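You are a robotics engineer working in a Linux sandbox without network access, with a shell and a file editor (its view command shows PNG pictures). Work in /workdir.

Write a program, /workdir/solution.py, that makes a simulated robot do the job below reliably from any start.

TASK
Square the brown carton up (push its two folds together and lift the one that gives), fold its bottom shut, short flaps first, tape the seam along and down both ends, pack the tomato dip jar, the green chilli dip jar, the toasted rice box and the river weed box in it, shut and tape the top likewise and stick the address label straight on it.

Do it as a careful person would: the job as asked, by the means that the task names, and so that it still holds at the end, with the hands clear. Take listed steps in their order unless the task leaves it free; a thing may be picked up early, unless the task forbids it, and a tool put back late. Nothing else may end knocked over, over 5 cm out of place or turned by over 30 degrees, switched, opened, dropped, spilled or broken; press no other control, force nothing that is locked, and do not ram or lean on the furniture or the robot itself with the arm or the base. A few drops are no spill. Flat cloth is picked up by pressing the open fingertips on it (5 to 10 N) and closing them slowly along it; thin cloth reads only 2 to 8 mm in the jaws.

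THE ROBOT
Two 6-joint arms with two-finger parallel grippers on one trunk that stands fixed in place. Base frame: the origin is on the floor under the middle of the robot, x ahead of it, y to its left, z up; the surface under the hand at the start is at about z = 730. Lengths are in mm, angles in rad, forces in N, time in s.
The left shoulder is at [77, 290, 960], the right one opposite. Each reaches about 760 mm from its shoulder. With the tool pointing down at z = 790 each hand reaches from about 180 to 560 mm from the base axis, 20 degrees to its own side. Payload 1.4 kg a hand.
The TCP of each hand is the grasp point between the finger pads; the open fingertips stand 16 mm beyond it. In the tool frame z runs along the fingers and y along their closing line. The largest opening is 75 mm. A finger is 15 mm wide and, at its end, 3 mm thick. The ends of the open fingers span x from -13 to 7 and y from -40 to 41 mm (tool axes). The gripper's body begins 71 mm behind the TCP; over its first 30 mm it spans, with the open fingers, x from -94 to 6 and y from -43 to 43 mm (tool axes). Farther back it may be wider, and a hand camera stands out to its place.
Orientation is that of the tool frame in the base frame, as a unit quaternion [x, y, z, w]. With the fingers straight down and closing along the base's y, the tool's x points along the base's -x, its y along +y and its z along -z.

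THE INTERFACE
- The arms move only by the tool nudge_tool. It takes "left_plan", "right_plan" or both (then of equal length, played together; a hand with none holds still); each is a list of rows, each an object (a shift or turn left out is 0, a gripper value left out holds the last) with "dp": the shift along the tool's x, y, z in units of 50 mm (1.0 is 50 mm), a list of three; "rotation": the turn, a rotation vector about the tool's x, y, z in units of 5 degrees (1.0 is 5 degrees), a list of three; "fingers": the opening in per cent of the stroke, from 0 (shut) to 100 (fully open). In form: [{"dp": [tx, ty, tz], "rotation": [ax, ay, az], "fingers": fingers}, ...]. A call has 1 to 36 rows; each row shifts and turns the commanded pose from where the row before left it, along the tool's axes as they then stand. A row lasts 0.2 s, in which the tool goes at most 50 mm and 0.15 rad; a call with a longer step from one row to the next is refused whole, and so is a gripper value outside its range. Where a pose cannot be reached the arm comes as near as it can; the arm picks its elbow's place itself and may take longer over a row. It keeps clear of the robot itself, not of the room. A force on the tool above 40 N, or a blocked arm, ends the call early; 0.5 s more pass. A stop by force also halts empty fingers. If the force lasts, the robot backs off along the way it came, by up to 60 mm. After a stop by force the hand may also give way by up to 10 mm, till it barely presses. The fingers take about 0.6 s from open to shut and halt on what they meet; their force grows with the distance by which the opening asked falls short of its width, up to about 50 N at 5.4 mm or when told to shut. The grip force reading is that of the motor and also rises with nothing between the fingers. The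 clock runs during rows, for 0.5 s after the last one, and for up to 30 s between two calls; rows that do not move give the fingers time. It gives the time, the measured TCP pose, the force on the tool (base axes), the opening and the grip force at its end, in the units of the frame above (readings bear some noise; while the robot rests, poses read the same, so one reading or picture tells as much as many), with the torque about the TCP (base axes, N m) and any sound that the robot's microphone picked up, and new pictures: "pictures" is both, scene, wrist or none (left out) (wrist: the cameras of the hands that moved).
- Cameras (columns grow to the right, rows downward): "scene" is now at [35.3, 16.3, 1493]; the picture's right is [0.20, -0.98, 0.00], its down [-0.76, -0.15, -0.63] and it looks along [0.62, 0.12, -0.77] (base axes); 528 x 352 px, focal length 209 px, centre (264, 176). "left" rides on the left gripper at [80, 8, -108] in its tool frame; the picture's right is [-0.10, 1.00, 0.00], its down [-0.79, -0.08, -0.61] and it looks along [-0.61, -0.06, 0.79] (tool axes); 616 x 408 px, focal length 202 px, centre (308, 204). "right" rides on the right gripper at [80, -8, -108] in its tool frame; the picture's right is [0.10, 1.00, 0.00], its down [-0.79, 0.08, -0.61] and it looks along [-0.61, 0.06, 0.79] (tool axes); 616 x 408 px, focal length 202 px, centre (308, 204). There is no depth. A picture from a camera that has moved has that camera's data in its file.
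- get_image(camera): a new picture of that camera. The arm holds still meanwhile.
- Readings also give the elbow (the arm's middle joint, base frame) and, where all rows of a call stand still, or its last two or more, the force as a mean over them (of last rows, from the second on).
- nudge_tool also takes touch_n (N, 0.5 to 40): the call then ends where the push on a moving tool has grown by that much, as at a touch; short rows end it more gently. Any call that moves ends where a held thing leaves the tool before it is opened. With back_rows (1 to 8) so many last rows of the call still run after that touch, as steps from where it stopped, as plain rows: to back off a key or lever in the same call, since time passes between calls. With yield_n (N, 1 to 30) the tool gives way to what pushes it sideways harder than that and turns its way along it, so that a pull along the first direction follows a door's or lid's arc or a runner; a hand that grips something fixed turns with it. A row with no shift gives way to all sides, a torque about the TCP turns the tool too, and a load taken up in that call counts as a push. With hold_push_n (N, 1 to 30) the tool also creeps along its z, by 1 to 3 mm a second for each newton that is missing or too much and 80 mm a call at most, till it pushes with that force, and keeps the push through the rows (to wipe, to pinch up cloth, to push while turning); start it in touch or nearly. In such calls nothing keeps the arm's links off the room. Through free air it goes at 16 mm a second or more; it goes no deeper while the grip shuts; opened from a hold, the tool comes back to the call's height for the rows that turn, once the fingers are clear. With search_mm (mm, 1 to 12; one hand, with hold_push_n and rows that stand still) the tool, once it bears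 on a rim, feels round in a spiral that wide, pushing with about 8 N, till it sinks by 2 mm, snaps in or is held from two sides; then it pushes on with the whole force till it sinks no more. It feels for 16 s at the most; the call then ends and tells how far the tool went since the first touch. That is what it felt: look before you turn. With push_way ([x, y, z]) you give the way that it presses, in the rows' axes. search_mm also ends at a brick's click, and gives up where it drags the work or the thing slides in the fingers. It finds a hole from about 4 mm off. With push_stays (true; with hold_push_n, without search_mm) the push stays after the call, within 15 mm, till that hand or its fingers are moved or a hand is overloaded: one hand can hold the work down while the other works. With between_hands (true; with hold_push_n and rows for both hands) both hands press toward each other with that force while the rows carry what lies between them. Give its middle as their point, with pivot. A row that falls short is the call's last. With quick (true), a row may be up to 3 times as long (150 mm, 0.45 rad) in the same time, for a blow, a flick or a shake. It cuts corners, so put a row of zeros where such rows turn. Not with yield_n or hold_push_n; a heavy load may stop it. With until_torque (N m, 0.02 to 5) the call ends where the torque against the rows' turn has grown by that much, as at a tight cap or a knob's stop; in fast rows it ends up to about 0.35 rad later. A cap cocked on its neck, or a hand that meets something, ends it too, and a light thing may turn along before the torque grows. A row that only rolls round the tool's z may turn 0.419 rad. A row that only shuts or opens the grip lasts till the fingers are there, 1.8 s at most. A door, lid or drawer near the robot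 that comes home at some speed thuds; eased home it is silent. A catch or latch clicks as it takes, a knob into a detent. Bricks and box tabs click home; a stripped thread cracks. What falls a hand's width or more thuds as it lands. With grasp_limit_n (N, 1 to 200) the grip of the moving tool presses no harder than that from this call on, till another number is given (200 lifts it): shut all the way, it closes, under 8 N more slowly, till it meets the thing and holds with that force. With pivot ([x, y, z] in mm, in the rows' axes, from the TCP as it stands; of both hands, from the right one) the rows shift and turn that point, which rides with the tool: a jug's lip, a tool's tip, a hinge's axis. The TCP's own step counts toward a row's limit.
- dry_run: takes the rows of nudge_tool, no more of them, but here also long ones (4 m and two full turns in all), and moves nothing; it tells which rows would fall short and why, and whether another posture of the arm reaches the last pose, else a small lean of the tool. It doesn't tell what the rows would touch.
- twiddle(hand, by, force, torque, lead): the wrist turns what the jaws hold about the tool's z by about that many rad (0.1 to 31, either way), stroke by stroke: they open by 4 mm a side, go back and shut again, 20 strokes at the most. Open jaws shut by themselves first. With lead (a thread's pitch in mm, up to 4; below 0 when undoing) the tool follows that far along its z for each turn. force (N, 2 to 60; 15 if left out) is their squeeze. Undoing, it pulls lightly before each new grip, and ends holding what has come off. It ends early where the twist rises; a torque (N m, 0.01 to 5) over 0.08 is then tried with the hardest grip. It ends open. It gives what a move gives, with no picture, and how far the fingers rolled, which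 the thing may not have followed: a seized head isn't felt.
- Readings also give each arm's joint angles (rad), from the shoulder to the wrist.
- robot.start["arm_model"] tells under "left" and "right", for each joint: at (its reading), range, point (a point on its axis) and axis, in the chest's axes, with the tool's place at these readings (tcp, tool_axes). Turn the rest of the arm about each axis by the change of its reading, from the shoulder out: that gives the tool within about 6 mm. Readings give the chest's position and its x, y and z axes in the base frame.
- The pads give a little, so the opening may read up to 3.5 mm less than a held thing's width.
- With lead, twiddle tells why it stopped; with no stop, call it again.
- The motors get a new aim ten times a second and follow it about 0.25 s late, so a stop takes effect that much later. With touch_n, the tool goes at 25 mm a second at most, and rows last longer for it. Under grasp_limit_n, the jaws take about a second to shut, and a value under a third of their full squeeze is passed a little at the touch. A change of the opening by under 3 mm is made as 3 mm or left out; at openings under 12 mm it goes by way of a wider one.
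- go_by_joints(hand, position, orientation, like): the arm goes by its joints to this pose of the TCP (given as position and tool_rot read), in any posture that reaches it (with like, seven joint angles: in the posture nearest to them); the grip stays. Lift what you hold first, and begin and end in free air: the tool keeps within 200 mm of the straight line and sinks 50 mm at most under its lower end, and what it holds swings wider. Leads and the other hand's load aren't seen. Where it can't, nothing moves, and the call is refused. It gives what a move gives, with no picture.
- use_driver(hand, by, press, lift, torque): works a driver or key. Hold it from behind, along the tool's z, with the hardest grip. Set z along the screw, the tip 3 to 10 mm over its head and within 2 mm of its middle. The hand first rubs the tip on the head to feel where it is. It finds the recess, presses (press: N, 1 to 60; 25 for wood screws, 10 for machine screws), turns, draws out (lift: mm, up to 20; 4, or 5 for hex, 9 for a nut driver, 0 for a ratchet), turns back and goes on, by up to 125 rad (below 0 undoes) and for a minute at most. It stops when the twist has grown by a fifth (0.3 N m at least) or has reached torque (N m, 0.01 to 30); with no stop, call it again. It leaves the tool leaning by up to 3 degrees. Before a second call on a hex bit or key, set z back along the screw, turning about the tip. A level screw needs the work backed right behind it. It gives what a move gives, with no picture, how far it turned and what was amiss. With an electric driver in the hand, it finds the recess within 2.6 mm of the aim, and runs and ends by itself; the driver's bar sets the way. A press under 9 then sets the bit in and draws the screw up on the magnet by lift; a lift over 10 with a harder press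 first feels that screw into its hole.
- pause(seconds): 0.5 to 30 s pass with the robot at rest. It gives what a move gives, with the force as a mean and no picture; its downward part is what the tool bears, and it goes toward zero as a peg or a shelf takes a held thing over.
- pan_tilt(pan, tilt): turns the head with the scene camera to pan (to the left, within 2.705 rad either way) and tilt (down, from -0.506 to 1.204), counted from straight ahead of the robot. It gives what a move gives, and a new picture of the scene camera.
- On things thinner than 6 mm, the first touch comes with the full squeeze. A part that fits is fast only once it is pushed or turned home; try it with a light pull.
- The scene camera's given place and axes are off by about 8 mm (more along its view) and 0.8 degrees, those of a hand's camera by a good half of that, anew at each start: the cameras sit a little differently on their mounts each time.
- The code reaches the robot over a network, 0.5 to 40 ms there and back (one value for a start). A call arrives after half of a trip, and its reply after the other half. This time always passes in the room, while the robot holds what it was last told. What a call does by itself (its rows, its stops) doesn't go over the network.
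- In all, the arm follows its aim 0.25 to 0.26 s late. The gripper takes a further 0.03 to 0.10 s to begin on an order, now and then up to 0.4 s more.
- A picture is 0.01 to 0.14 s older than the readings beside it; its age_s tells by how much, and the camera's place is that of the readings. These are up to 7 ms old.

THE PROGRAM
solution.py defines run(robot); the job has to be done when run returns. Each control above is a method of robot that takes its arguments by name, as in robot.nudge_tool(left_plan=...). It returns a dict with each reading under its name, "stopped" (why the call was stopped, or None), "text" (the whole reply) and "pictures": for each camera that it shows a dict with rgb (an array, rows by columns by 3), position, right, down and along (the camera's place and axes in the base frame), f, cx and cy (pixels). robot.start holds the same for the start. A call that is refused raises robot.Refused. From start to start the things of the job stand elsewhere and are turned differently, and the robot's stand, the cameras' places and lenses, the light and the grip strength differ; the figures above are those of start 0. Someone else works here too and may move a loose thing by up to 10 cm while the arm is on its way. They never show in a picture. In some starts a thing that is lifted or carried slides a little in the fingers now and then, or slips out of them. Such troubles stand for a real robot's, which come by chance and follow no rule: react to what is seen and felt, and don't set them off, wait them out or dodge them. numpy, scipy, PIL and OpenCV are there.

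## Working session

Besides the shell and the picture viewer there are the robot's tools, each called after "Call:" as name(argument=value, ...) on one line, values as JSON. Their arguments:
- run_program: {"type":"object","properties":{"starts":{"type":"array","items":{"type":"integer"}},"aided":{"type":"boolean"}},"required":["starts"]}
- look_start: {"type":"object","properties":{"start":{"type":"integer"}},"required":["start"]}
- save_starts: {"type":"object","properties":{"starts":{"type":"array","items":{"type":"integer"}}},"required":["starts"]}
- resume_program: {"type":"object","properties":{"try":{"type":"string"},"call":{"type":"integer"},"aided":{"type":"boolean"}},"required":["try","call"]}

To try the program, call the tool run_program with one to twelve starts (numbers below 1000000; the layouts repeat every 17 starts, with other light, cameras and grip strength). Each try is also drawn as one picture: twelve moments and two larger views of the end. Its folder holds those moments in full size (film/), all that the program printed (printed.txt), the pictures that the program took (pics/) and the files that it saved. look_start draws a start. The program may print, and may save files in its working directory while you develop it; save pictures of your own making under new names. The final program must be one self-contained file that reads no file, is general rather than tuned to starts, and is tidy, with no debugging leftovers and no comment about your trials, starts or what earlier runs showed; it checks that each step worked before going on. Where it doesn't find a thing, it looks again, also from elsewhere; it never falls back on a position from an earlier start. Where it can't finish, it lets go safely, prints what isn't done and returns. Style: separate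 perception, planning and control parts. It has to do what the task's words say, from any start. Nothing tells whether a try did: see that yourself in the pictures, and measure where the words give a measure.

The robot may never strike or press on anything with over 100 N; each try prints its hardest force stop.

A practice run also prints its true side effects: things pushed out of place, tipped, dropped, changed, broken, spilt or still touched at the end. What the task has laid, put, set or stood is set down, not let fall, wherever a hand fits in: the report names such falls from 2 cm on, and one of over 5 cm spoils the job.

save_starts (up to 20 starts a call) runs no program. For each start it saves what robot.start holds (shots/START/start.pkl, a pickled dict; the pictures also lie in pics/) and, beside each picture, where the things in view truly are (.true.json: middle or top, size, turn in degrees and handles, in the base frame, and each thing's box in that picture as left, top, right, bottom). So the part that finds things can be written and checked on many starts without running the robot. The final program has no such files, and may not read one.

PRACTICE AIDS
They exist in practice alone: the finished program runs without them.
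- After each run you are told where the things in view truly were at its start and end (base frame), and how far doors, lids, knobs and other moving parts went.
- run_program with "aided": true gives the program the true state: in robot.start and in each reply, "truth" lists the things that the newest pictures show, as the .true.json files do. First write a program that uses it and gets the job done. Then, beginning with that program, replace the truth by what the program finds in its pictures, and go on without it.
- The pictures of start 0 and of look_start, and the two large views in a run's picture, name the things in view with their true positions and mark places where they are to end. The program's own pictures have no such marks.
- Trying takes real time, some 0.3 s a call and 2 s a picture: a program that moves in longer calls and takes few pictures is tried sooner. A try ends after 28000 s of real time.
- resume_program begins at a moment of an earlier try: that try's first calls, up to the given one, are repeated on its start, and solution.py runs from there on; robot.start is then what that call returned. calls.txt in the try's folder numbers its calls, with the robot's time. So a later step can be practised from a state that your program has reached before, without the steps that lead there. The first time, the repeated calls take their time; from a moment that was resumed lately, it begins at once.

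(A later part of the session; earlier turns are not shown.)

```bash
cd /workdir && cat src/40_control.py && sed -n '/def square(/,/def set_up/p' runs/111_start11/solution.py
```

```text
# ======================================================================
# Control
# ======================================================================

class Arm:
    """One arm's state: what it was told, and where it truly is."""

    def __init__(self, name, start):
        self.name = name
        chain = Chain(name, start["arm_model"][name])
        reading = self.reading(start)
        self.model = ArmModel(chain, reading.inverse() * View(name, start["pictures"][name]).given)
        self.read(start)
        self.fingers = 100 * min(1, self.width / 75)
        self.load, self.held, self.holds = (0.0, np.zeros(3)), None, None
        self.forget_command()

    def reading(self, reply):
        rotation = Rotation.from_quat(reply[self.name + "_tool_rot"]).as_matrix()
        return Pose(reply[self.name + "_position"], rotation)

    def read(self, reply):
        chain = self.model.chain
        q = np.array(reply[self.name + "_joint angles"])[chain.JOINTS]
        self.read_pose = self.reading(reply)
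        self.q_read = q + np.clip(chain.inverse(self.read_pose)[0] - q, -0.001, 0.001)
        self.force = np.array(reply[self.name + "_ft_force"], float)
        self.width = reply[self.name + "_grip_width"]

    def forget_command(self):
        """Take the arm's present place for its command."""
        self.command, self.q_command = self.read_pose, self.q_read
        self.q_goal = self.model.true_joints(self.q_read)
        self.lead, self.push = np.zeros(6), np.zeros(3)
        self.trim, self.adrift, self.told_fingers = np.zeros(6), True, None

    def take(self, thing, hold):
        """Note that the hand holds a thing, both being where they are now."""
        hold.pose = thing.pose.inverse() * self.pose
        self.holds, self.held = (thing, hold), thing.balls(self.pose)
        self.load = (thing.WEIGHT, hold.pose.local(thing.BALANCE))

    def unload(self):
        """Note that the held thing's weight rests on something else."""
        self.load, self.trim = (0.0, np.zeros(3)), np.zeros(6)

    @property
    def lost_hold(self):
        return self.holds is not None and abs(self.width - self.holds[0].GIRTH) > 10

    def carrying(self, q):
        """How far the joints must lead to bear what the hand holds."""
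        weight, at = self.load
        return self.model.lead(q, weight * Z, at) if weight else 0

    @property
    def q_flexed(self):
        """The read joints, with the links' flex under the present load."""
        model = self.model
        load = (self.q_command - self.q_read) * model.STIFFNESS
        load -= np.clip(load, -0.04 * model.STIFFNESS ** 0.6, 0.04 * model.STIFFNESS ** 0.6)
        return self.q_read + model.sag(self.q_read) - load * model.FLEX

    @property
    def q(self):
        return self.q_flexed + self.model.calibration[:6]

    @property
    def pose(self):
        return self.model.forward(self.q)

    @property
    def goal(self):
        return self.model.forward(self.q_goal)

    @property
    def busy(self):
        return self.holds is not None or bool(self.push.any())

    @property
    def opening(self):
        """The opening that the fingers have, or will have."""
        return max(self.width, 0.75 * self.fingers)

    def balls(self, poses=None, opening=None):
        """The balls that fill the arm at its goal, or at each of some poses."""
        q = self.q_goal if poses is None else self.model.inverse(Pose.stack(poses))[0]
        return body_balls(self.model, q, self.opening if opening is None else opening, self.held)

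    def error(self, at=FINGERTIP):
        """The force that would bring a point of the tool to its goal."""
        return self.model.stiffness(self.q, at) @ (self.goal(at) - self.pose(at))

    def lead_of(self, push, at):
        """How far the command must lead the tool to exert a force."""
        return norm(np.linalg.solve(self.model.stiffness(self.q, at), push))

    @property
    def lag(self):
        """From where the tool is to where it should be."""
        return self.goal.p - self.pose.p


class Go:
    """A waypoint: a pose or joint angles, the opening in mm, and a force to exert."""

    def __init__(self, to=None, opening=None, push=None, at=FINGERTIP):
        self.to, self.opening, self.push, self.at = to, opening, push, at


class Rig:
    """Moves the arms in true coordinates and takes calibrated pictures."""

    def __init__(self, robot):
        self.robot = robot
        self.left, self.right = Arm("left", robot.start), Arm("right", robot.start)
        self.arms = {"left": self.left, "right": self.right}
        self.calibration = Calibration({name: arm.model for name, arm in self.arms.items()})
        self.balances = {name: View(name, picture).balance() for name, picture in robot.start["pictures"].items()}
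        self.heard = ""

    def call(self, control, **arguments):
        try:
            reply = getattr(self.robot, control)(**arguments)
        except self.robot.Refused as refusal:
            raise Trouble(f"the robot refused a call: {refusal}") from None
        if "left_position" in reply:
            for arm in self.arms.values():
                arm.read(reply)
        self.heard += "".join(line for line in reply["text"].splitlines() if line.startswith("heard"))
        return reply

    def look(self, camera):
        view = View(camera, self.call("get_image", camera=camera)["pictures"][camera])
        if camera in self.arms:
            view.q, view.opening = self.arms[camera].q_flexed, self.arms[camera].width
        view.pose = self.calibration.camera(view)
        view.cast, view.table_level = self.balances[camera]
        view.blockers = np.vstack([np.column_stack(body_balls(arm.model, arm.q, arm.width, arm.held))
                                   for arm in self.arms.values()])
        return view

    def move(self, left=None, right=None, speed=150, spin=0.6, rest=0, **options):
        """Lead one or both arms through waypoints together."""
        ways = {arm: way if isinstance(way, list) else [way]
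                for arm, way in ((self.left, left), (self.right, right)) if way is not None}
        steps = {arm: [(arm.q_goal, arm.lead, arm.fingers)] for arm in ways}
        for i in range(max(map(len, ways.values()))):
            legs = {arm: way[i] if i < len(way) else Go() for arm, way in ways.items()}
            legs = {arm: leg if isinstance(leg, Go) else Go(leg) for arm, leg in legs.items()}
            count = max(self.rows_needed(arm, steps[arm][-1], leg, speed / 5, spin / 5)
                        for arm, leg in legs.items())
            for arm, leg in legs.items():
                steps[arm] += self.interpolate(arm, steps[arm][-1], leg, count)
                arm.push = arm.push if leg.push is None else leg.push
        steps = {arm: rows[1:] + rows[-1:] * rest for arm, rows in steps.items()}
        for first in range(0, len(next(iter(steps.values()))), 36):
            self.play({arm: rows[first:first + 36] for arm, rows in steps.items()}, options)

    @staticmethod
    def lead_for(arm, q, leg, lead):
        if leg.push is None:
            return lead
        lead = arm.model.lead(q, leg.push, leg.at)
        return lead / np.maximum(1, arm.model.strain(lead))

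    @staticmethod
    def joints_along(arm, q, leg, parts):
        if leg.to is None:
            return np.tile(q, (len(parts), 1))
        if isinstance(leg.to, np.ndarray):
            return q + (leg.to - q) * parts[:, None]
        joints, margin = arm.model.inverse(arm.model.forward(q).towards(leg.to, parts))
        if margin[parts > 0].min() < -0.08:
            raise Trouble(f"the {arm.name} hand cannot reach a place")
        return joints

    def rows_needed(self, arm, before, leg, shift, angle):
        q, lead, _ = before
        parts = np.linspace(0, 1, 9)
        joints = self.joints_along(arm, q, leg, parts)
        joints = joints + lead + (self.lead_for(arm, joints, leg, lead) - lead) * parts[:, None]
        poses = arm.model.forward(joints)
        length, turned = 8 * np.max(poses[:-1].gap(poses[1:]), 1)
        swing = 8 * np.abs(np.diff(joints, axis=0)).max()
        return max(1, int(np.ceil(max(length / shift, turned / angle, swing / 0.25) - 1e-6)))

    def interpolate(self, arm, before, leg, count):
        q, lead, fingers = before
        if leg.opening is not None:
            fingers = float(np.clip(leg.opening / 0.75, 0, 100))
        parts = np.arange(1, count + 1) / count
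        joints = self.joints_along(arm, q, leg, parts)
        leads = lead + (self.lead_for(arm, joints, leg, lead) - lead) * parts[:, None]
        return [(q, lead, fingers) for q, lead in zip(joints, leads)]

    def play(self, steps, options):
        plans, ends = {}, {}
        for arm, rows in steps.items():
            plan, command, fingers, chain = [], arm.command, arm.told_fingers, arm.model.chain
            for q, lead, opening in rows:
                q_command = np.clip(arm.model.read_joints(q) + lead + arm.carrying(q) + arm.trim,
                                    chain.low + 0.003, chain.high - 0.003)
                pose = chain.forward(q_command)
                length, angle = command.gap(pose)
                pose = command.towards(pose, min(1, 49 / (length + 1e-6), 0.148 / (angle + 1e-6)))
                step = command.inverse() * pose
                plan.append({"dp": (step.p / 50).tolist(),
                             "rotation": (np.degrees(log_rot(step.R)) / 5).tolist()})
                if opening != fingers:
                    plan[-1]["fingers"] = fingers = opening
                command = pose
            plans[arm.name + "_plan"], ends[arm] = plan, (command, q_command, *rows[-1])
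        reply = self.call("nudge_tool", **plans, **options)
        stopped = reply["stopped"] or ("out of reach" if "out of reach" in reply["text"] else None)
        for arm, end in ends.items():
            arm.command, arm.q_command, arm.q_goal, arm.lead, arm.fingers = end
            arm.told_fingers = arm.fingers
            if stopped:
                arm.forget_command()
        if stopped:
            raise Trouble(f"a move ended early: {stopped}")

    def anchor(self, arm):
        """In free air, give the command as an absolute pose: stops and limits make it drift."""
        arm.trim, arm.adrift = np.zeros(6), False
        arm.q_command = arm.model.read_joints(arm.q_goal) + arm.carrying(arm.q_goal)
        arm.command = arm.model.chain.forward(arm.q_command)
        reply = self.call("go_by_joints", hand=arm.name, position=arm.command.p.tolist(),
                          orientation=Rotation.from_matrix(arm.command.R).as_quat().tolist(),
                          like=np.insert(arm.q_command, 2, 0).tolist())
        if reply["stopped"]:
            arm.forget_command()
            raise Trouble(f"a move ended early: {reply['stopped']}")

    def settle(self, *arms, within=1.0, tries=3):
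        """In free air, make up for friction and load till the tools are at their goals."""
        for _ in range(tries):
            late = [arm for arm in arms if np.linalg.norm(arm.lag) > within]
            if not late:
                return
            for arm in late:
                arm.trim = np.clip(arm.trim + 0.9 * (arm.q_goal - arm.q), -0.2, 0.2)
            self.move(**{arm.name: Go() for arm in late})

    def bear(self, speed=120, **legs):
        """Move tools that rest on something and change their forces, in steps that the robot allows."""
        arms = {self.arms[name]: leg for name, leg in legs.items()}
        before = {arm: (arm.goal, arm.push) for arm in arms}
        steps = max(arm.lead_of(leg.push - arm.push, leg.at) / (26 if arm.lead_of(leg.push, leg.at) < 70 else 13)
                    for arm, leg in arms.items())
        for part in np.linspace(0, 1, 2 + int(steps))[1:]:
            self.move(speed=speed, **{arm.name: Go(arms[arm].to and pose.towards(arms[arm].to, part), arms[arm].opening,
                                                   push + (arms[arm].push - push) * part, arms[arm].at)
                                      for arm, (pose, push) in before.items()})

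    def grip(self, arm, opening, **options):
        self.move(**{arm.name: Go(opening=opening)}, rest=1, **options)
    def square(self):
        """Push the folds together, lift the right one, and overbend the walls so that they rest square."""
        arms, heights = (self.left, self.right), (None, (9.0, 7.0, 11.0)[self.attempt % 3])

        def legs(frame, pitches, places, pushes=(None, None)):
            ways = {}
            for arm, side, pitch, place, height, push in zip(arms, (-1, 1), pitches, places, heights, pushes):
                ways[arm] = Planner.fold_tool(frame, side, pitch, *place, height)
                ways[arm].push = None if push is None else frame.R @ push
            return ways

        def plan(carton):
            pitches = self.plan.fold_pitches(Planner.flat_frame(carton.pose))
            if not pitches:
                raise Trouble("the carton lies where it cannot be squared")
            return pitches, lambda carton: legs(Planner.flat_frame(carton.pose), pitches, ((-192, 18), (192, 24)))

        def tips():
            return np.array([frame.local(arm.pose(leg.at))[::2] for arm, leg in legs(frame, pitches, ((0, 0), (0, 0))).items()])

        def push(rise, force):
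            """Have the right fold where it is when its wall has risen by that angle."""
            place = fold + 150 * vec(cos(rise) - 1, sin(rise) - sin(Carton.FLAT))
            way = unit(vec(foot[0] - place[0], 0, (foot[1] - place[1]) * np.interp(rise, (50, 80), (1, 0))))
            self.bear(legs(frame, pitches, (foot, place), (-force * way[0] * X - Z, force * way)), speed=80)

        carton, pitches = self.approach("carton", plan)
        frame = Planner.flat_frame(carton.pose)
        self.move_all(legs(frame, pitches, ((-192, -1), (192, 5)), (-1.5 * Z, -1.5 * Z)), speed=30)
        self.move_all(legs(frame, pitches, zip((-179, 179), tips()[:, 1]), (1.5 * (X - Z), -1.5 * (X + Z))), speed=30)
        foot, fold = tips()
        for rise, force in ((2.1, 3.5), (8, 10), (9, 18 + 3 * min(self.attempt, 2)), (14, 13), (22, 9), (30, 7), (40, 6)):
            push(rise, force)
        if fold[0] - foot[0] - norm(np.subtract(*tips())) < 8:
            for rise, force in ((30, 4), (15, 3), (3, 1)):
                push(rise, force)
            raise Trouble("the fold did not give")
        for rise, force in ((55, 5), (70, 4), (85, 3), (100, 2.5)):
            push(rise, force)
        for height in (135, 115):
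            self.move_all(legs(frame, pitches, (foot, (fold[0] - 165, height)), (-0.5 * Z, -3 * Z)), speed=40)
        self.move(self.left, [legs(frame, pitches, [place], [0 * Z])[self.left] for place in Planner.FOLD_WAYS[-1][-2:]])
        for height in (80, 55, 40):
            self.move(self.right, Planner.fold_tool(frame, 1, pitches[1], fold[0] - 165, height).to, speed=60)
        self.world.put(carton.folded(shear=135))
        self.park(self.left)
        self.move(self.right, Go(Planner.fold_tool(frame, 1, pitches[1], fold[0] - 150, 195).to, push=0 * Z), speed=45)
        self.world.put(carton.folded(shear=87))
        self.park(self.right)
        if abs(self.locate(self.carton, self.left, spread=Carton.LOOSE).shear - 88) > 12:
            raise Trouble("the carton did not stay square")

    def set_up(self, end):
```

```bash
cd /workdir && grep -n "FOLD_" src/35_plans.py | head -20; sed -n '/FOLD_HEIGHTS/,/def squaring_room/p' src/35_plans.py | head -90; grep -n "FOLD_\|def fold_tool" -A0 runs/111_start11/solution.py; sed -n '/def fold_tool/,/def fold_pitches/p' runs/111_start11/solution.py; sed -n '/class Carton/,/^class [A-Z]/p' src/10_geometry.py
```

```text
132:    FOLD_HEIGHTS, FOLD_LEANS = {-1: 3.0, 1: 9.6}, {-1: 30, 1: 24}
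133:    FOLD_WAYS = {-1: ((-192, 30), (-192, 3), (-180, 3), (-205, 25), (-280, 100)),
141:        R = rx(pitch) @ rz(-6 * side) @ ry(side * Planner.FOLD_LEANS[side]) @ axes(-Z, -Y)
142:        opening = np.max((height or Planner.FOLD_HEIGHTS[side]) / np.abs(R[..., 2, 1])) - 6
150:                for side, way in self.FOLD_WAYS.items() for place in way for pitch in (0, 8)]
163:                       [self.fold_tool(frames, side, pitch, *place).to for place in self.FOLD_WAYS[side]], 10, 0.15)
    FOLD_HEIGHTS, FOLD_LEANS = {-1: 3.0, 1: 9.6}, {-1: 30, 1: 24}
    FOLD_WAYS = {-1: ((-192, 30), (-192, 3), (-180, 3), (-205, 25), (-280, 100)),
                 1: ((192, 30), (192, 9), (135, 110), (10, 150), (10, 60))}

    @staticmethod
    def fold_tool(frame, side, pitch, x, z, height=None):
        """A waypoint with a fingertip's corner before the left (-1) or the right (1) fold.

        The hand leans, and is so far open that the corner is at that height while the other finger is on the table."""
        R = rx(pitch) @ rz(-6 * side) @ ry(side * Planner.FOLD_LEANS[side]) @ axes(-Z, -Y)
        opening = np.max((height or Planner.FOLD_HEIGHTS[side]) / np.abs(R[..., 2, 1])) - 6
        opening *= opening > 3
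        corner = vec(6.5, side * (opening / 2 + 3), 16)
        return Go(frame * tip_pose(vec(x, -10, z), R, corner), opening, at=corner)

    def squaring_room(self):
1422:    FOLD_HEIGHTS = {-1: 3.0, 1: 9.0}
1423:    FOLD_WAYS = {-1: ((-192, 30), (-192, 3), (-180, 3), (-205, 25), (-280, 100)),
--
1427:    def fold_tool(frame, side, pitch, x, z, height=None):
--
1432:        opening = np.max((height or Planner.FOLD_HEIGHTS[side]) / np.abs(R[..., 2, 1])) - 6
--
1440:                for side, way in self.FOLD_WAYS.items() for place in way for pitch in (0, 8)]
--
1453:                       [self.fold_tool(frames, side, pitch, *place).to for place in self.FOLD_WAYS[side]], 10, 0.15)
--
2703:        self.move(self.left, [legs(frame, pitches, [place], [0 * Z])[self.left] for place in Planner.FOLD_WAYS[-1][-2:]])
    def fold_tool(frame, side, pitch, x, z, height=None):
        """A waypoint with a fingertip's corner before the left (-1) or the right (1) fold.

        The hand leans, and is so far open that the corner is at that height while the other finger is on the table."""
        R = rx(pitch) @ rz(-6 * side) @ axes(vec(-side * sin(24), 0, -cos(24)), -Y)
        opening = np.max((height or Planner.FOLD_HEIGHTS[side]) / np.abs(R[..., 2, 1])) - 6
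        opening *= opening > 3
        corner = vec(6.5, side * (opening / 2 + 3), 16)
        return Go(frame * tip_pose(vec(x, -10, z), R, corner), opening, at=corner)

    def squaring_room(self):
        """The room that the carton and the hands need while it is squared, in the flat frame."""
        legs = [self.fold_tool(Pose(), side, pitch, *place)
                for side, way in self.FOLD_WAYS.items() for place in way for pitch in (0, 8)]
        balls = np.vstack([Cloud(hand_balls(leg.opening) + (0, 0, 0, 10)).placed(leg.to).balls for leg in legs])
        return [block((-188, 188), (-131, 131), (0, 200)), block((-250, 0), (-131, 131), (60, 200)),
                Cloud(balls[balls[:, 2] - balls[:, 3] < 80])]

    @staticmethod
    def swept_room(start, goal, haste):
        """The room that the flat carton sweeps on its way."""
        return [block((-188, 188), (-131, 131), (0, 200)).placed(slide(start, goal, np.array(part), haste))
                for part in np.linspace(0.1, 1, 10)]

    def fold_demands(self, frames, pitches, skip):
        return [Demand(self.space(arm, 8 + 8 * side, touch=[World.TOP], skip=skip, other=None, free_balls=FINGER_BALLS),
                       [self.fold_tool(frames, side, pitch, *place).to for place in self.FOLD_WAYS[side]], 10, 0.15)
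                for arm, side, pitch in zip((self.left, self.right), (-1, 1), pitches)]

    @staticmethod
    def flap_room(frame):
        """How much farther from the robot the carton lies than a hand needs to get at its near flaps."""
        return frame.p[..., 0] - 402 - 1.5 * (heading(frame.R[..., 0]) + 90)

    def fold_pitches(self, frame):
class Carton(Thing):
    """The carton. Its frame lies in the middle of the squared walls: x runs from the
    left wall to the right, y from the bottom to the top, z from front to back."""
    LENGTH, WIDTH, CARD, FLAP = 210.0, 150.0, 3.5, 75.0
    HINGE = {"front": 48.0, "right": 44.5, "back": 48.0, "left": 44.5}
    ENDS = {"bottom": -1, "top": 1}
    HALF = vec(LENGTH / 2 + CARD, 48 + CARD / 2, WIDTH / 2 + CARD)
    FLAT, WEIGHT, GIRTH = 2.1, 1.0, 3.0
    taped = ()

    def __init__(self, pose=on_table(0, 0, 0, HALF[2] + 2.2), shear=FLAT):
        self.name, self.paints, self.turns = "carton", ["card", "tape"], range(-90, 90, 6)
        self.pose, self.shear = pose, shear
        self.flaps = {(wall, end): 0.0 for wall in self.HINGE for end in self.ENDS}

    def folded(self, flaps=(), shear=None):
        other = copy.copy(self)
        other.flaps, other.shear = {**self.flaps, **dict(flaps)}, self.shear if shear is None else shear
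        return other

    def changed(self, change):
        """After the pose, a change may go on with the shear and the eight flaps."""
        other = super().changed(change)
        if len(change) == 6:
            return other
        return other.folded({key: angle + step for (key, angle), step in zip(self.flaps.items(), change[7:])
                             if key[1] not in self.taped}, self.shear + change[6] * (not self.taped))

    def sealed(self, end):
        other = self.folded({(wall, end): 90 for wall in self.HINGE}, 90)
        other.taped = (*self.taped, end)
        return other

    def corners(self):
        """The four upright creases: front left, front right, back right, back left."""
        a, b = vec(-self.LENGTH / 2, 0, -self.WIDTH / 2), vec(self.LENGTH / 2, 0, -self.WIDTH / 2)
        side = self.WIDTH * vec(cos(self.shear), 0, sin(self.shear))
        return [a, b, b + side, a + side]

    def wall(self, name):
        """A wall's frame in the carton's: x along it, y up it, z inward. Also its length."""
        corners, i = self.corners(), list(self.HINGE).index(name)
        a, b = corners[i], corners[(i + 1) % 4]
        R = ry(-(0, self.shear, 180, self.shear + 180)[i])
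        return Pose((a + b) / 2 - R[:, 2] * self.CARD / 2, R), norm(b - a)

    def hinge(self, name, end, angle=None):
        sign = self.ENDS[end]
        angle = self.flaps[name, end] if angle is None else angle
        return Pose((0, sign * self.HINGE[name], 0), np.diag([sign, sign, 1.0]) @ rx(angle))

    def flap(self, name, end, angle=None):
        """A flap's frame in the room: at its hinge, y out along it, z to its inner face."""
        return self.pose * self.wall(name)[0] * self.hinge(name, end, angle)

    def panels(self):
        """The twelve boards as solids in the carton's frame."""
        panels = {}
        for name, hinge in self.HINGE.items():
            frame, length = self.wall(name)
            panels[name, "wall"] = Solid(frame, (length, 2 * hinge, self.CARD))
            for end in self.ENDS:
                panels[name, end] = Solid(frame * self.hinge(name, end) * Pose((0, self.FLAP / 2, 0)),
                                          (length - 2 * self.CARD, self.FLAP, self.CARD))
        return panels

    LOOSE = np.concatenate([[10, 10, 2], np.radians([1.5, 1.5, 6]), [6], [6] * 8])

    def standing(self, place, end):
        """Its pose on a place with that end up: the bottom while all is open, or the top once the bottom is shut."""
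        height = self.HINGE["front"] + self.FLAP + 0.5 if end == "bottom" else self.HALF[1]
        return place * Pose(height * Z, rx(90 * self.ENDS[end]))

    def seam(self, end):
        """The frame on the middle of the shut upper end: x runs along the seam to the left, z up."""
        return Pose(self.pose((0, self.ENDS[end] * self.HALF[1], 0)), axes(Z, -self.pose.R[:, 0]))

    def floor(self):
        """The frame on the middle of the upright carton's floor: x runs along it to the right, z up."""
        return on_table(*self.pose.p[:2], heading(self.pose.R[:, 0]), 2 * self.CARD)

    def contains(self, good):
        return bool((np.abs(self.floor().local(good.pose.p)[:2]) < self.HALF[::2] - 10).all())

    def relaxed(self):
        """The carton after the flaps that no tape holds have sprung back."""
        return self.folded({(wall, end): min(angle, 85 if wall in ("left", "right") else 48)
                            for (wall, end), angle in self.flaps.items() if end not in self.taped})

    def variants(self):
        """The states in which trouble may have left the carton, the likeliest first."""
        if max(self.flaps[wall, "top"] for wall in self.HINGE) > 30:
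            return [self.relaxed(), self]
        place = on_table(*self.pose.p[:2], heading(self.pose.R[:, 0]))
        ends = [self.HALF[1] if self.flaps["front", end] > 45 else 123.5 for end in self.ENDS]
        rolled = [self.relaxed().folded(shear=88).at(place * Pose(height * Z, rx(angle)))
                  for angle, height in ((0, self.HALF[2]), (90, ends[0]), (180, self.HALF[2]), (-90, ends[1]))]
        sheared = [self.folded(shear=shear) for shear in (self.FLAT, 25, 50) if self.pose.R[2, 2] > 0.9 and not self.taped]
        return [self.relaxed(), self, *sheared, *sorted(rolled, key=lambda other: self.pose.gap(other.pose)[1])]

    @staticmethod
    def long_walls(end):
        """The near and the far wall of the carton at the work place, with that end up."""
        return ("front", "back")[::-Carton.ENDS[end]]

    @staticmethod
    def rest_after(angle):
        """The angle that a flap springs back to after it was bent."""
        return 0.6 * np.sign(angle) * max(0, abs(angle) - 10)

    @staticmethod
    def bending_force(angle, rest):
        """The force near a short flap's edge that bends it from its rest to an angle."""
        return 0.4 + 0.1 * min(angle - rest, 0.4 * angle + 6, 47)

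    def pushed_to(self, name, end, tool):
        """The angle to which the shut fingers at a pose have pushed a flap."""
        _, out, inward = self.flap(name, end, 0).local(tool(FINGER)).T
        reach = np.hypot(out, inward)
        angles = np.degrees(np.arctan2(inward, out) + self.CARD / 2 / reach)
        return wrap(angles[reach <= max(self.FLAP, reach.min() + 1)] - 90).max() + 90

    def gripped_at(self, name, end, tool):
        """The angle of a flap that lies between the pads of a tool."""
        _, out, inward = self.flap(name, end, 0).R.T @ tool.R[:, 1]
        return (np.degrees(np.arctan2(-out, inward)) + 60) % 180 - 60

    def outline(self):
        """Points round the flat carton, in its frame."""
        x, y = grid(np.linspace(-105, 255, 9), np.linspace(-123, 123, 7))
        return np.column_stack([x, y, 0 * x + 6 - self.HALF[2]])[(np.abs(x - 75) > 179) | (np.abs(y) > 122)]

    @property
    def shape(self):
        return list(self.panels().values())

    marks = shape
```

```bash
cd /workdir && cat devh.py | head -120; for s in 1 4; do echo == $s; awk '/>> survey/,0' runs/116_start$s/log.txt | cut -c1-220 | head -60; done
```

```text
# ---------------------------------------------------------------- dev only
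import pickle, os, sys, time, traceback
np.set_printoptions(precision=1, suppress=True, linewidth=200)
KEEP = ("command", "q_command", "q_goal", "lead", "push", "trim", "fingers", "load", "held", "holds", "adrift", "told_fingers", "read_pose", "q_read", "force", "width")
LOG, ARMS = [], {}


def plain(o):
    if isinstance(o, Arm): return ("Arm", o.name)
    if isinstance(o, Pose): return ("Pose", o.p.copy(), o.R.copy())
    if isinstance(o, dict): return {k: plain(v) for k, v in o.items()}
    if isinstance(o, (list, tuple)): return type(o)(plain(v) for v in o)
    if hasattr(o, "__dict__") and type(o).__name__ in globals(): return ("Obj", type(o).__name__, plain(vars(o)))
    return copy.deepcopy(o)


def unplain(o):
    if isinstance(o, tuple) and o and isinstance(o[0], str):
        if o[0] == "Arm": return ARMS[o[1]]
        if o[0] == "Pose": return Pose(o[1], o[2])
        if o[0] == "Obj":
            x = object.__new__(globals()[o[1]]); vars(x).update(unplain(o[2])); return x
    if isinstance(o, dict): return {k: unplain(v) for k, v in o.items()}
    if isinstance(o, (list, tuple)): return type(o)(unplain(v) for v in o)
    return o


def log(*a): LOG.append(f"[{DevRig.n}] " + " ".join(map(str, a)))
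def say(*a): log(*a); print(LOG[-1])


def describe(t):
    if t is None: return "None"
    o = f"{t.name[:6]} {t.pose.p.round(0)} yaw {heading(t.pose.R[:, 0]):.0f}"
    if isinstance(t, Carton):
        o += f" Y{(100 * t.pose.R[:, 1]).round(0)} sh {t.shear:.0f} " + " ".join(f"{w[0].upper()}{e[0]}={a:.0f}" for (w, e), a in t.flaps.items() if abs(a) > 2.5)
    return o


def true_carton(seen):
    T = {tuple(k.split()[2:4]): t for k, t in seen.items() if k.startswith("brown carton") and "inside" not in k}
    if len(T) < 3: return None
    c = Carton(Pose(), 90)
    for k, t in T.items():
        if k in c.flaps: c.flaps[k] = t["now"]
        if k[1:] == ("wall",): c.shear = 180 - t["now"] if k[0] == "back" else t["now"]
    P = c.panels(); A = [P[k or ("front", "wall")].pose.p for k in T]; B = [t["centre"] for t in T.values()]
    for k, t in T.items():
        if k in c.flaps: A.append(c.flap(*k).p); B.append(t["pivot"])
    A, B = np.array(A), np.array(B, float)
    R = Rotation.align_vectors(B - B.mean(0), A - A.mean(0))[0].as_matrix()
    return c.at(Pose(B.mean(0) - R @ A.mean(0), R))


class DevRig(Rig):
    n = 0

    def __init__(self, robot):
        super().__init__(robot); ARMS.update(self.arms); self.views, self.seen = open("views.pkl", "wb"), {}

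    def call(self, control, **k):
        r = super().call(control, **k); DevRig.n += 1; self.last = r
        if r.get("truth"): self.seen = {t["name"]: t for t in r["truth"]}
        for l in r["text"].split("\n"):
            if l and not l.startswith(("stopped", "taken", "time", "left_", "right_", "chest", "head", "pictures", "left joints", "right joints", "truth")) and "so far" not in l: log("   >>", l[:200])
        if r.get("stopped"): log("   STOP", r["stopped"][:200])
        return r

    def play(self, steps, options):
        try: super().play(steps, options)
        finally: log("    ", *[f"{a.name[0].upper()} {a.pose(FINGERTIP).round(0)} lag{(a.goal(FINGERTIP) - a.pose(FINGERTIP)).round(0)}" + f" p{a.push.round(0)} F{a.force.round(0)}" * bool(a.push.any()) + f" w{a.width:.1f}" + f" J{np.abs(a.q_command - a.q_read).max():.2f}@{np.abs(a.q_command - a.q_read).argmax()}" * bool(np.abs(a.q_command - a.q_read).max() > .11) for a in steps])

    def look(self, camera):
        v = super().look(camera)
        pickle.dump(plain(dict({k: x for k, x in vars(v).items() if k != "cache"}, n=self.n, truth=self.last.get("truth"))), self.views)
        return v


class DevJob(Job):
    def __init__(self, robot):
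        real, self.snaps = robot.start, {}
        self.S = int(os.getcwd().split("start")[-1].split("/")[0]) if "start" in os.getcwd() else START
        if RESUME:
            self.snaps = pickle.load(open(f"/workdir/runs/{RESUME[0].replace('*', str(self.S))}/snaps.pkl", "rb"))
            robot.start = self.snaps["start"]
        self.snaps["start"] = robot.start
        super().__init__(DevRig(robot)); robot.start = real
        if RESUME:
            s = unplain(self.snaps[RESUME[1]]); DevRig.n = s["n"]
            self.snaps = {k: v for k, v in self.snaps.items() if k == "start" or v["n"] <= s["n"]}
            for h, a in self.rig.arms.items(): vars(a).update(s[h]); a.model.calibration = s["cal"][h]
            self.rig.calibration.scene = s["cal"]["scene"]; vars(self.world).update(s["world"]); vars(self).update(s["job"])
        find = self.eyes.find

        def logged(thing, *arms, **k):
            seen = find(thing, *arms, **k); t = ""
            if isinstance(thing, Carton): t = describe(true_carton(self.rig.seen))
            else: t = [(v["centre"], v["yaw"], v["tilt"]) for n, v in self.rig.seen.items() if n.endswith(thing.name)]
            log("find", [a.name for a in arms], describe(seen), "| moved", seen and (seen.pose.p - thing.pose.p).round(0), "| TRUE", t)
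            return seen
        self.eyes.find = logged

    def mark(self, name, loud=True):
        s = {h: {k: getattr(a, k) for k in KEEP} for h, a in self.rig.arms.items()}
        s.update(n=DevRig.n, cal={"scene": self.rig.calibration.scene, **{h: a.model.calibration for h, a in self.rig.arms.items()}}, world=vars(self.world),
                 job={k: v for k, v in vars(self).items() if k not in ("rig", "left", "right", "world", "eyes", "plan", "snaps", "S", "_names") and not callable(v) or isinstance(v, Pose)})
        self.snaps[name] = plain(s); (say if loud else log)("==", name)

    MARKS = "survey square up1 fold1 tape1 up2 tomato chilli rice weed fold2 tape2 stuck label".split()

    def steps(self):
        steps = super().steps(); self._names = {s[0]: m for s, m in zip(steps, self.MARKS)}
        return steps[self.MARKS.index(RESUME[1]) + 1 if RESUME else 0:self.MARKS.index(STOP) + 1 if STOP else None]

    def persist(self, words, method, *details):
        def logged(*a):
            try: return method(*a)
            except Exception as e:
== 1
== 4
```

```bash
cd /workdir && awk '/>> survey/,/>> square/' runs/111_start11/log.txt | cut -c1-220 | tail -42
```

```text
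(no output)
```

```bash
cd /workdir && for r in 116_start1 116_start10; do echo == $r; awk '/== survey/,0' runs/$r/log.txt | cut -c1-200 | grep -v "^\[[0-9]*\]      [LR] [^p]*$" | head -50; done
```

```text
== 116_start1
[58] == survey
[59] find [] carton [ 455. -160.  811.] yaw -71 Y[95. 33. -0.] sh 2  | moved [ 3.  0. -0.] | TRUE None
[59] plan fold_pitches 0.0s None
[59] plan squaring_place 1.5s <[ 440. -205.  730.] x[   0. -100.    0.] z[  0.   0. 100.]> 1.0
[60] plan move_away 0.7s Hold(right <[ 0.  0. 62.] x[-50.  87.   0.] z[   0.    0. -100.]> 75) <[ 353. -507.  730.] x[100.   1.   0.] z[ -0.  -0. 100.]>
[63] find ['right'] tomato [392.  32. 730.] yaw 1 | moved [ 2. -0.  0.] | TRUE [([393.0, 34.0, 763.0], -55.0, 0)]
[80] find ['right'] tomato [ 352. -507.  730.] yaw 1 | moved [-0. -0. -0.] | TRUE [([358.0, -504.0, 763.0], -55.0, 0)]
[80] plan move_away 0.9s Hold(right <[ 0.  0. 36.] x[  0.  77. -64.] z[ -0. -64. -77.]> 75) <[372.  48. 730.] x[-80.  61.   0.] z[  0.  -0. 100.]>
[82] find ['right'] toaste [541.  28. 730.] yaw 84 | moved [ 2. -0.  0.] | TRUE [([542.0, 31.0, 750.0], -97.0, 0)]
[99] find ['right'] toaste [376.  54. 730.] yaw 144 | moved [4. 6. 0.] | TRUE [([377.0, 52.0, 750.0], -37.0, 0)]
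[99] plan fold_pitches 0.0s None
[99] plan carton_drag 0.2s Touch([-105.  -40.    8.] z[ 21. -27. -94.] x[-88. -48.  -6.]) Touch([70. 40.  8.] z[   0.    0. -100.] x[ 21. -98.   0.])
[106] find ['left', 'right'] carton [ 452. -161.  811.] yaw -71 Y[94. 33. -0.] sh 2  | moved [-3. -1. -0.] | TRUE carton [ 456. -158.  809.] yaw -71 Y[94. 33.  0.] sh 2 
[112]      L [ 413. -145.  741.] lag[-2. -1. -2.] p[ 0.  0. -2.] F[ 2. -1.  3.] w0.0 R [ 540. -278.  741.] lag[-1. -0. -3.] p[ 0.  0. -2.] F[-1.  0.  2.] w0.0
[113]      L [ 414. -145.  742.] lag[-3. -1. -2.] p[ 0.  0. -4.] F[-3.  1.  6.] w0.0 R [ 541. -278.  742.] lag[-1. -1. -4.] p[ 0.  0. -4.] F[ 3. -0.  4.] w0.0
[114]      L [ 412. -126.  743.] lag[-4.  5. -4.] p[-0.  2. -4.] F[-1. -0.  5.] w0.0 R [ 518. -273.  743.] lag[-6. -1. -5.] p[-2.  0. -4.] F[ 1. -1.  4.] w0.0
[115]      L [ 409. -103.  743.] lag[-2.  4. -3.] p[-0.  2. -4.] F[ 1. -4.  4.] w0.0 R [ 487. -266.  743.] lag[-6. -2. -5.] p[-2.  0. -4.] F[ 3. -1.  6.] w0.0
[116]      L [ 408. -101.  740.] lag[0. 0. 1.] p[-0.  1. -2.] F[-1.  0.  2.] w0.0 R [ 486. -268.  742.] lag[-1.  1. -1.] p[-1.  0. -2.] F[-1.  0.  1.] w0.0
[121] find ['left', 'right'] carton [ 440. -131.  811.] yaw -88 Y[100.   4.  -0.] sh 2  | moved [ 0. -1.  0.] | TRUE carton [ 444. -129.  809.] yaw -88 Y[100.   4.   0.] sh 2 
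[121] plan fold_pitches 0.0s 0.0 0.0
[121] plan fold_pitches 0.0s 0.0 0.0
[121] plan fold_pitches 0.0s 0.0 0.0
[129] find ['left', 'right'] carton [ 438. -132.  811.] yaw -88 Y[100.   3.  -0.] sh 2  | moved [-2. -1. -0.] | TRUE carton [ 444. -129.  809.] yaw -88 Y[100.   4.  -0.] sh 2 
[133]      L [426. -10. 730.] lag[ 4. -2. -3.] p[ 0.  0. -2.] F[-0.  2.  5.] w0.0 R [ 444. -413.  735.] lag[-1.  3. -5.] p[ 0.  0. -2.] F[-1. -0.  3.] w18.0
[134]      L [427. -31. 732.] lag[ 4.  6. -1.] p[ 0. -1. -2.] F[-2.  0.  1.] w0.0 R [ 444. -400.  735.] lag[-2.  2.  0.] p[-0.  1. -2.] F[-2. -2.  3.] w18.0
[135]      L [427. -31. 731.] lag[4. 1. 1.] p[ 0. -3. -1.] F[-2.  5.  2.] w0.0 R [ 444. -400.  734.] lag[-1.  0.  0.] p[-0.  3. -0.] F[-0. -3.  0.] w17.7
[136]      L [426. -30. 731.] lag[ 5. -1.  1.] p[ 0. -7. -1.] F[1. 8. 1.] w0.0 R [ 443. -401.  737.] lag[-1.  2.  4.] p[-0.  7. -0.] F[-2. -6.  0.] w17.4
[137]      L [425. -29. 730.] lag[ 6. -2.  2.] p[  0. -10.  -1.] F[-2. 13.  2.] w0.0 J0.12@3 R [ 443. -403.  743.] lag[-1.  4.  5.] p[-0. 10. -1.] F[  4. -12.  -0.] w17.1 J0.15@4
[138]      L [425. -28. 730.] lag[ 6. -2.  2.] p[  0. -11.  -1.] F[-2. 13.  0.] w0.0 J0.14@3 R [ 443. -403.  743.] lag[-1.  5.  6.] p[-0. 11. -1.] F[  2. -14.  -0.] w17.1 J0.18@4
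[139]      L [426. -27. 730.] lag[ 6. -3.  2.] p[  0. -13.  -1.] F[-0. 14.  2.] w0.0 J0.16@3 R [ 443. -404.  746.] lag[-1.  5.  4.] p[-0. 13. -1.] F[  1. -14.  -0.] w17.1 J0.20@4
[140]      L [426. -27. 730.] lag[ 6. -3.  2.] p[  0. -13.  -1.] F[-0. 13.  2.] w0.0 J0.16@3 R [ 441. -402.  758.] lag[1. 7. 7.] p[-0. 13. -1.] F[  3. -15.  -1.] w17.1 J0.19@4
[141]      L [426. -28. 730.] lag[ 5. -2.  2.] p[  0. -12.  -1.] F[ 1. 12.  1.] w0.0 J0.14@3 R [ 442. -396.  779.] lag[0. 7. 6.] p[-0. 12. -2.] F[ -1. -12.   1.] w17.1 J0.18@4
[142]      L [426. -29. 730.] lag[ 5. -1.  2.] p[  0. -10.  -1.] F[ 1. 10.  1.] w0.0 J0.12@3 R [ 443. -386.  799.] lag[-1.  7.  5.] p[-0. 10. -2.] F[  2. -10.   2.] w17.4 J0.15@4
[143]      L [427. -30. 729.] lag[ 5. -1.  3.] p[ 0. -9. -1.] F[-1. 10.  0.] w0.0 R [ 442. -369.  824.] lag[-1.  4.  1.] p[-0.  9. -3.] F[ 1. -9.  4.] w17.4 J0.13@4
[144]      L [427. -30. 729.] lag[ 5. -0.  3.] p[ 0. -7. -1.] F[-0.  7.  2.] w0.0 R [ 442. -337.  852.] lag[-2.  1. -0.] p[-0.  7. -2.] F[ 4. -6.  4.] w17.7
[145]      L [427. -31. 729.] lag[5. 1. 3.] p[ 0. -5. -1.] F[0. 4. 2.] w0.0 R [ 439. -293.  873.] lag[-0. -8. -3.] p[-0.  5. -1.] F[ 1. -4.  2.] w18.0
[146]      L [427. -32. 730.] lag[4. 2. 2.] p[ 0. -3. -1.] F[1. 2. 2.] w0.0 R [ 436. -255.  882.] lag[ 2. -7. -4.] p[-0.  3.  0.] F[-0. -2.  0.] w18.0
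[147]      L [427. -33. 729.] lag[4. 2. 2.] p[ 0. -2. -1.] F[-2.  3.  1.] w0.0 R [ 439. -229.  878.] lag[-2.  5. -1.] p[-0.  2.  0.] F[ 1. -4.  1.] w17.7
[148]      L [428. -32. 729.] lag[3. 1. 2.] p[ 0.  0. -0.] F[-1.  0.  2.] w0.0 R [ 437. -231.  876.] lag[ -0.  -4. -16.] p[ 0.  0. -3.] F[ 1. -1.  8.] w18.3
[149]      L [428. -31. 729.] lag[4. 1. 3.] p[ 0.  0. -0.] F[0. 2. 2.] w0.0 R [ 440. -223.  874.] lag[ -3. -11. -34.] p[ 0.  0. -3.] F[-0.  0. 11.] w18.6
[157] find ['left'] carton [ 438. -121.  812.] yaw -90 Y[100.  -1.   0.] sh 61 Ft=3 Lt=3 | moved [-2. 51.  1.] | TRUE None
[157] !! square Trouble('the carton did not stay square') square_up:2720 square:2775
[165] find [] carton [ 442. -111.  812.] yaw -91 Y[100.  -1.  -1.] sh 59 Ft=4 Lb=3 Lt=3 | moved [0. 1. 0.] | TRUE None
[165] plan fold_pitches 0.0s 0.0 0.0
[165] plan fold_pitches 0.0s 0.0 0.0
[170] find ['left', 'right'] carton [ 442. -113.  812.] yaw -90 Y[100.  -1.  -0.] sh 59 Ft=4 Lb=3 Lt=3 | moved [-0. -2. -0.] | TRUE carton [ 444. -110.  809.] yaw -91 Y[100.  -1.  -0.] sh 59 
[175]      L [436.   8. 730.] lag[ 2. -1. -2.] p[ 0.  0. -2.] F[-0.  1.  3.] w0.0 R [ 435. -394.  736.] lag[ 0.  0. -6.] p[ 0.  0. -2.] F[ 0. -1.  5.] w20.8
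[176]      L [437.  -7. 730.] lag[1. 1. 0.] p[-0. -1. -2.] F[-2.  2.  2.] w0.0 R [ 435. -381.  736.] lag[0. 0. 0.] p[ 0.  1. -2.] F[-0. -2.  2.] w21.1
[177]      L [434. -22. 732.] lag[ 4. 15. -2.] p[-0. -3. -1.] F[-0.  0. -0.] w0.0 R [ 430. -363.  739.] lag[  4. -18.  -3.] p[ 0.  3. -0.] F[ 1. -1. -1.] w21.1
[178]      L [434. -38. 739.] lag[ 5. 31. -9.] p[-0. -7. -1.] F[ 2. -1. -1.] w0.0 R [ 424. -343.  745.] lag[ 11. -37.  -3.] p[ 0.  7. -0.] F[ 0. -0. -1.] w21.1
== 116_start10
[56] == survey
[57] find [] carton [ 425. -117.  811.] yaw -83 Y[99. 12. -0.] sh 2  | moved [ 2. -0. -0.] | TRUE None
[57] plan fold_pitches 0.0s None
[57] plan squaring_place 1.6s <[ 455. -160.  730.] x[ 24. -97.   0.] z[  0.   0. 100.]> 1.0
[58] plan move_away 0.7s Hold(left <[ 0.  0. 62.] x[-87. -50.   0.] z[   0.    0. -100.]> 75) <[301. 119. 730.] x[ 95. -32.   0.] z[ -0.   0. 100.]>
[62] find ['left'] tomato [315.  77. 730.] yaw -19 | moved [-2. -3.  0.] | TRUE [([320.0, 80.0, 763.0], -3.0, 0)]
[80] find ['left'] tomato [301. 121. 730.] yaw -19 | moved [0. 2. 0.] | TRUE [([307.0, 124.0, 763.0], -3.0, 0)]
[80] plan move_away 0.8s Hold(left <[ 0.  0. 36.] x[  0. 100.   0.] z[   0.    0. -100.]> 75) <[330.  43. 730.] x[-16.  99.   0.] z[  0.  -0. 100.]>
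[82] find ['left'] toaste [417.  61. 730.] yaw 99 | moved [-3.  1.  0.] | TRUE [([422.0, 60.0, 750.0], 99.0, 0)]
[99] find ['left'] toaste [332.  44. 730.] yaw 99 | moved [2. 0. 0.] | TRUE [([337.0, 47.0, 750.0], 99.0, 0)]
[99] plan fold_pitches 0.0s None
[99] plan carton_drag 0.2s Touch([-105.  -40.    8.] z[   0.    0. -100.] x[-65. -76.   0.]) Touch([70. 40.  8.] z[   0.    0. -100.] x[ 27. -96.   0.])
[102] !! square Trouble('the left fingers shut on something') square_up:2719 make_room:2700 drag_carton:2711 approach:2494 go:2451 check_empty:2459
[111] find [] carton [ 424. -116.  811.] yaw -83 Y[99. 12. -0.] sh 1 Fb=6 Rb=-3 Rt=6 | moved [ 0. -0.  0.] | TRUE None
[111] plan fold_pitches 0.0s None
[111] plan squaring_place 1.4s <[ 455. -160.  730.] x[ 24. -97.   0.] z[  0.   0. 100.]> 1.0
[112] plan fold_pitches 0.0s None
[112] plan carton_drag 0.2s Touch([-105.  -40.    8.] z[   0.    0. -100.] x[-65. -76.   0.]) Touch([70. 40.  8.] z[   0.    0. -100.] x[ 28. -96.   0.])
[118] find ['left', 'right'] carton [ 423. -117.  811.] yaw -83 Y[99. 13. -0.] sh 1 Fb=6 Rb=-3 Rt=6 | moved [-1. -1.  0.] | TRUE carton [ 425. -115.  809.] yaw -83 Y[99. 12.  0.] sh 2 
[124]      L [390. -88. 741.] lag[-3. -1. -3.] p[ 0.  0. -4.] F[-0. -1.  2.] w0.0 R [ 484. -247.  742.] lag[-1. -1. -4.] p[ 0.  0. -4.] F[-2.  0. 10.] w0.0
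[125]      L [396. -77. 739.] lag[-4. -0. -1.] p[ 1.  1. -4.] F[-2.  1.  4.] w0.0 R [ 492. -233.  742.] lag[ 5.  3. -4.] p[ 1.  1. -4.] F[-2. -1.  4.] w0.0
[126]      L [403. -65. 739.] lag[-6.  0. -1.] p[ 1.  1. -4.] F[ 1. -2.  4.] w0.0 R [ 510. -212.  741.] lag[ 1.  1. -3.] p[ 1.  2. -4.] F[-4. -2.  6.] w0.0
[127]      L [402. -64. 739.] lag[-2. -1.  0.] p[ 0.  1. -2.] F[ 0. -0.  1.] w0.0 R [ 514. -209.  742.] lag[-3. -2. -3.] p[ 1.  1. -2.] F[ 1.  1. -1.] w0.0
[132] find ['left', 'right'] carton [437. -91. 811.] yaw -77 Y[98. 22. -0.] sh 1 Fb=6 Rb=-3 Rt=6 | moved [ 0. -4.  0.] | TRUE carton [441. -90. 809.] yaw -78 Y[98. 21.  0.] sh 2 
[132] plan fold_pitches 0.0s 0.0 0.0
[132] plan fold_pitches 0.0s 0.0 0.0
[132] plan fold_pitches 0.0s 0.0 0.0
[140] find ['left', 'right'] carton [439. -91. 811.] yaw -78 Y[98. 21. -0.] sh 1 Fb=6 Rb=-3 Rt=6 | moved [ 2.  1. -0.] | TRUE carton [441. -91. 809.] yaw -78 Y[98. 21. -0.] sh 2 
[145]      L [407.  29. 730.] lag[ 3. -3. -2.] p[ 0.  0. -2.] F[-2.  2.  5.] w0.0 R [ 496. -367.  733.] lag[-3.  2. -4.] p[ 0.  0. -2.] F[-0. -0.  2.] w20.7
[146]      L [411.  13. 732.] lag[ 2.  1. -2.] p[ 0. -1. -2.] F[-0.  1. -0.] w0.0 R [ 493. -354.  734.] lag[-3.  1. -1.] p[-0.  1. -2.] F[ 3. -2.  4.] w21.1
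[147]      L [415.   6. 735.] lag[-2.  8. -3.] p[ 1. -3. -1.] F[-1.  1. -0.] w0.0 R [ 484. -337.  740.] lag[  6. -18.  -6.] p[-1.  3. -0.] F[-2.  0.  0.] w21.1
[148]      L [415.   6. 734.] lag[-2.  7. -2.] p[ 1. -7. -1.] F[-2.  5. -1.] w0.0 R [ 486. -338.  742.] lag[  4. -16.  -2.] p[-1.  7. -0.] F[ 4. -6. -0.] w21.5
[149]      L [415.   7. 733.] lag[-1.  6. -1.] p[  2. -10.  -1.] F[-1.  6. -0.] w0.0 J0.11@3 R [ 485. -339.  748.] lag[  5. -15.  -1.] p[-2. 10. -1.] F[-3. -6.  0.] w21.5
[150]      L [415.   8. 733.] lag[-1.  5. -1.] p[  2. -11.  -1.] F[-3. 10. -2.] w0.0 J0.14@3 R [ 486. -340.  746.] lag[  5. -14.   2.] p[-2. 11. -1.] F[ 3. -9. -1.] w21.8 J0.13@4
[151]      L [415.  10. 732.] lag[-1.  4. -0.] p[  3. -13.  -1.] F[-1. 10. -1.] w0.0 J0.15@3 R [ 482. -340.  748.] lag[  8. -14.   1.] p[-3. 13. -1.] F[  3. -10.  -1.] w21.8 J0.16@4
[152]      L [414.  10. 731.] lag[-1.  3.  0.] p[  3. -15.  -1.] F[-3. 12. -0.] w0.0 J0.15@3 R [ 482. -339.  751.] lag[  8. -14.  -1.] p[-3. 15. -1.] F[ -2. -12.   0.] w22.2 J0.18@4
[153]      L [414.  10. 731.] lag[-1.  3.  0.] p[  3. -14.  -1.] F[-1. 10. -1.] w0.0 J0.15@3 R [ 481. -339.  755.] lag[  9. -12.   2.] p[-3. 14. -1.] F[  6. -12.  -0.] w21.8 J0.17@4
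[154]      L [415.  10. 732.] lag[-2.  3.  0.] p[  3. -13.  -1.] F[-2. 11. -1.] w0.0 J0.15@3 R [ 480. -339.  761.] lag[ 10. -12.   5.] p[-3. 13. -1.] F[  1. -10.  -1.] w21.8 J0.15@4
[155]      L [416.   9. 732.] lag[-3.  4.  0.] p[  2. -12.  -1.] F[-1.  9. -2.] w0.0 J0.14@3 R [ 484. -336.  779.] lag[ 5. -8.  6.] p[-2. 12. -2.] F[  2. -10.   1.] w21.8 J0.15@4
[156]      L [415.  11. 730.] lag[-2.  2.  2.] p[  2. -10.  -1.] F[-0.  8. -2.] w0.0 J0.13@3 R [ 483. -330.  799.] lag[ 4. -5.  5.] p[-2. 10. -2.] F[  6. -10.   1.] w21.8 J0.13@4
[157]      L [415.  12. 729.] lag[-2.  1.  3.] p[ 2. -9. -1.] F[-2.  8.  1.] w0.0 J0.11@3 R [ 483. -325.  820.] lag[1. 4. 5.] p[-2.  9. -3.] F[ 3. -9.  2.] w21.8 J0.14@4
[158]      L [416.  13. 730.] lag[-3.  0.  2.] p[ 1. -6. -1.] F[-1.  7.  2.] w0.0 R [ 487. -312.  849.] lag[-10.  20.   3.] p[-1.  6. -2.] F[  4. -10.   2.] w21.8 J0.14@4
[159]      L [416.  14. 729.] lag[-3. -1.  3.] p[ 1. -5. -1.] F[ 0.  4. -1.] w0.0 R [ 470. -255.  868.] lag[-0. -3.  2.] p[-1.  5. -1.] F[ 3. -3.  2.] w21.1
[160]      L [416.  14. 729.] lag[-3. -0.  2.] p[ 1. -3. -1.] F[-1.  1. -0.] w0.0 R [ 462. -217.  884.] lag[ 0. -4. -6.] p[-1.  3.  0.] F[ 2. -2.  3.] w21.1
[161]      L [417.  13. 730.] lag[-3.  0.  2.] p[ 1. -2. -1.] F[0. 1. 1.] w0.0 R [ 455. -177.  888.] lag[ -1.  -5. -12.] p[-1.  2.  0.] F[ 1. -1.  3.] w21.1
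[162]      L [417.  14. 729.] lag[-3. -1.  3.] p[ 0.  0. -0.] F[ 0. -1.  2.] w0.0 R [ 457. -188.  890.] lag[ -1.  -5. -30.] p[ 0.  0. -3.] F[-2. -1. 10.] w20.7
[163]      L [417.  14. 730.] lag[-3. -1.  2.] p[ 0.  0. -0.] F[ 1. -0.  1.] w0.0 R [ 455. -179.  892.] lag[  1. -14. -53.] p[ 0.  0. -3.] F[ 0. -0. 18.] w20.4
[171] find ['left'] None | moved None | TRUE None
[172] find [] None | moved None | TRUE None
[175] find ['right'] None | moved None | TRUE carton [440. -61. 809.] yaw -79 Y[98. 20.  0.] sh 42 
```

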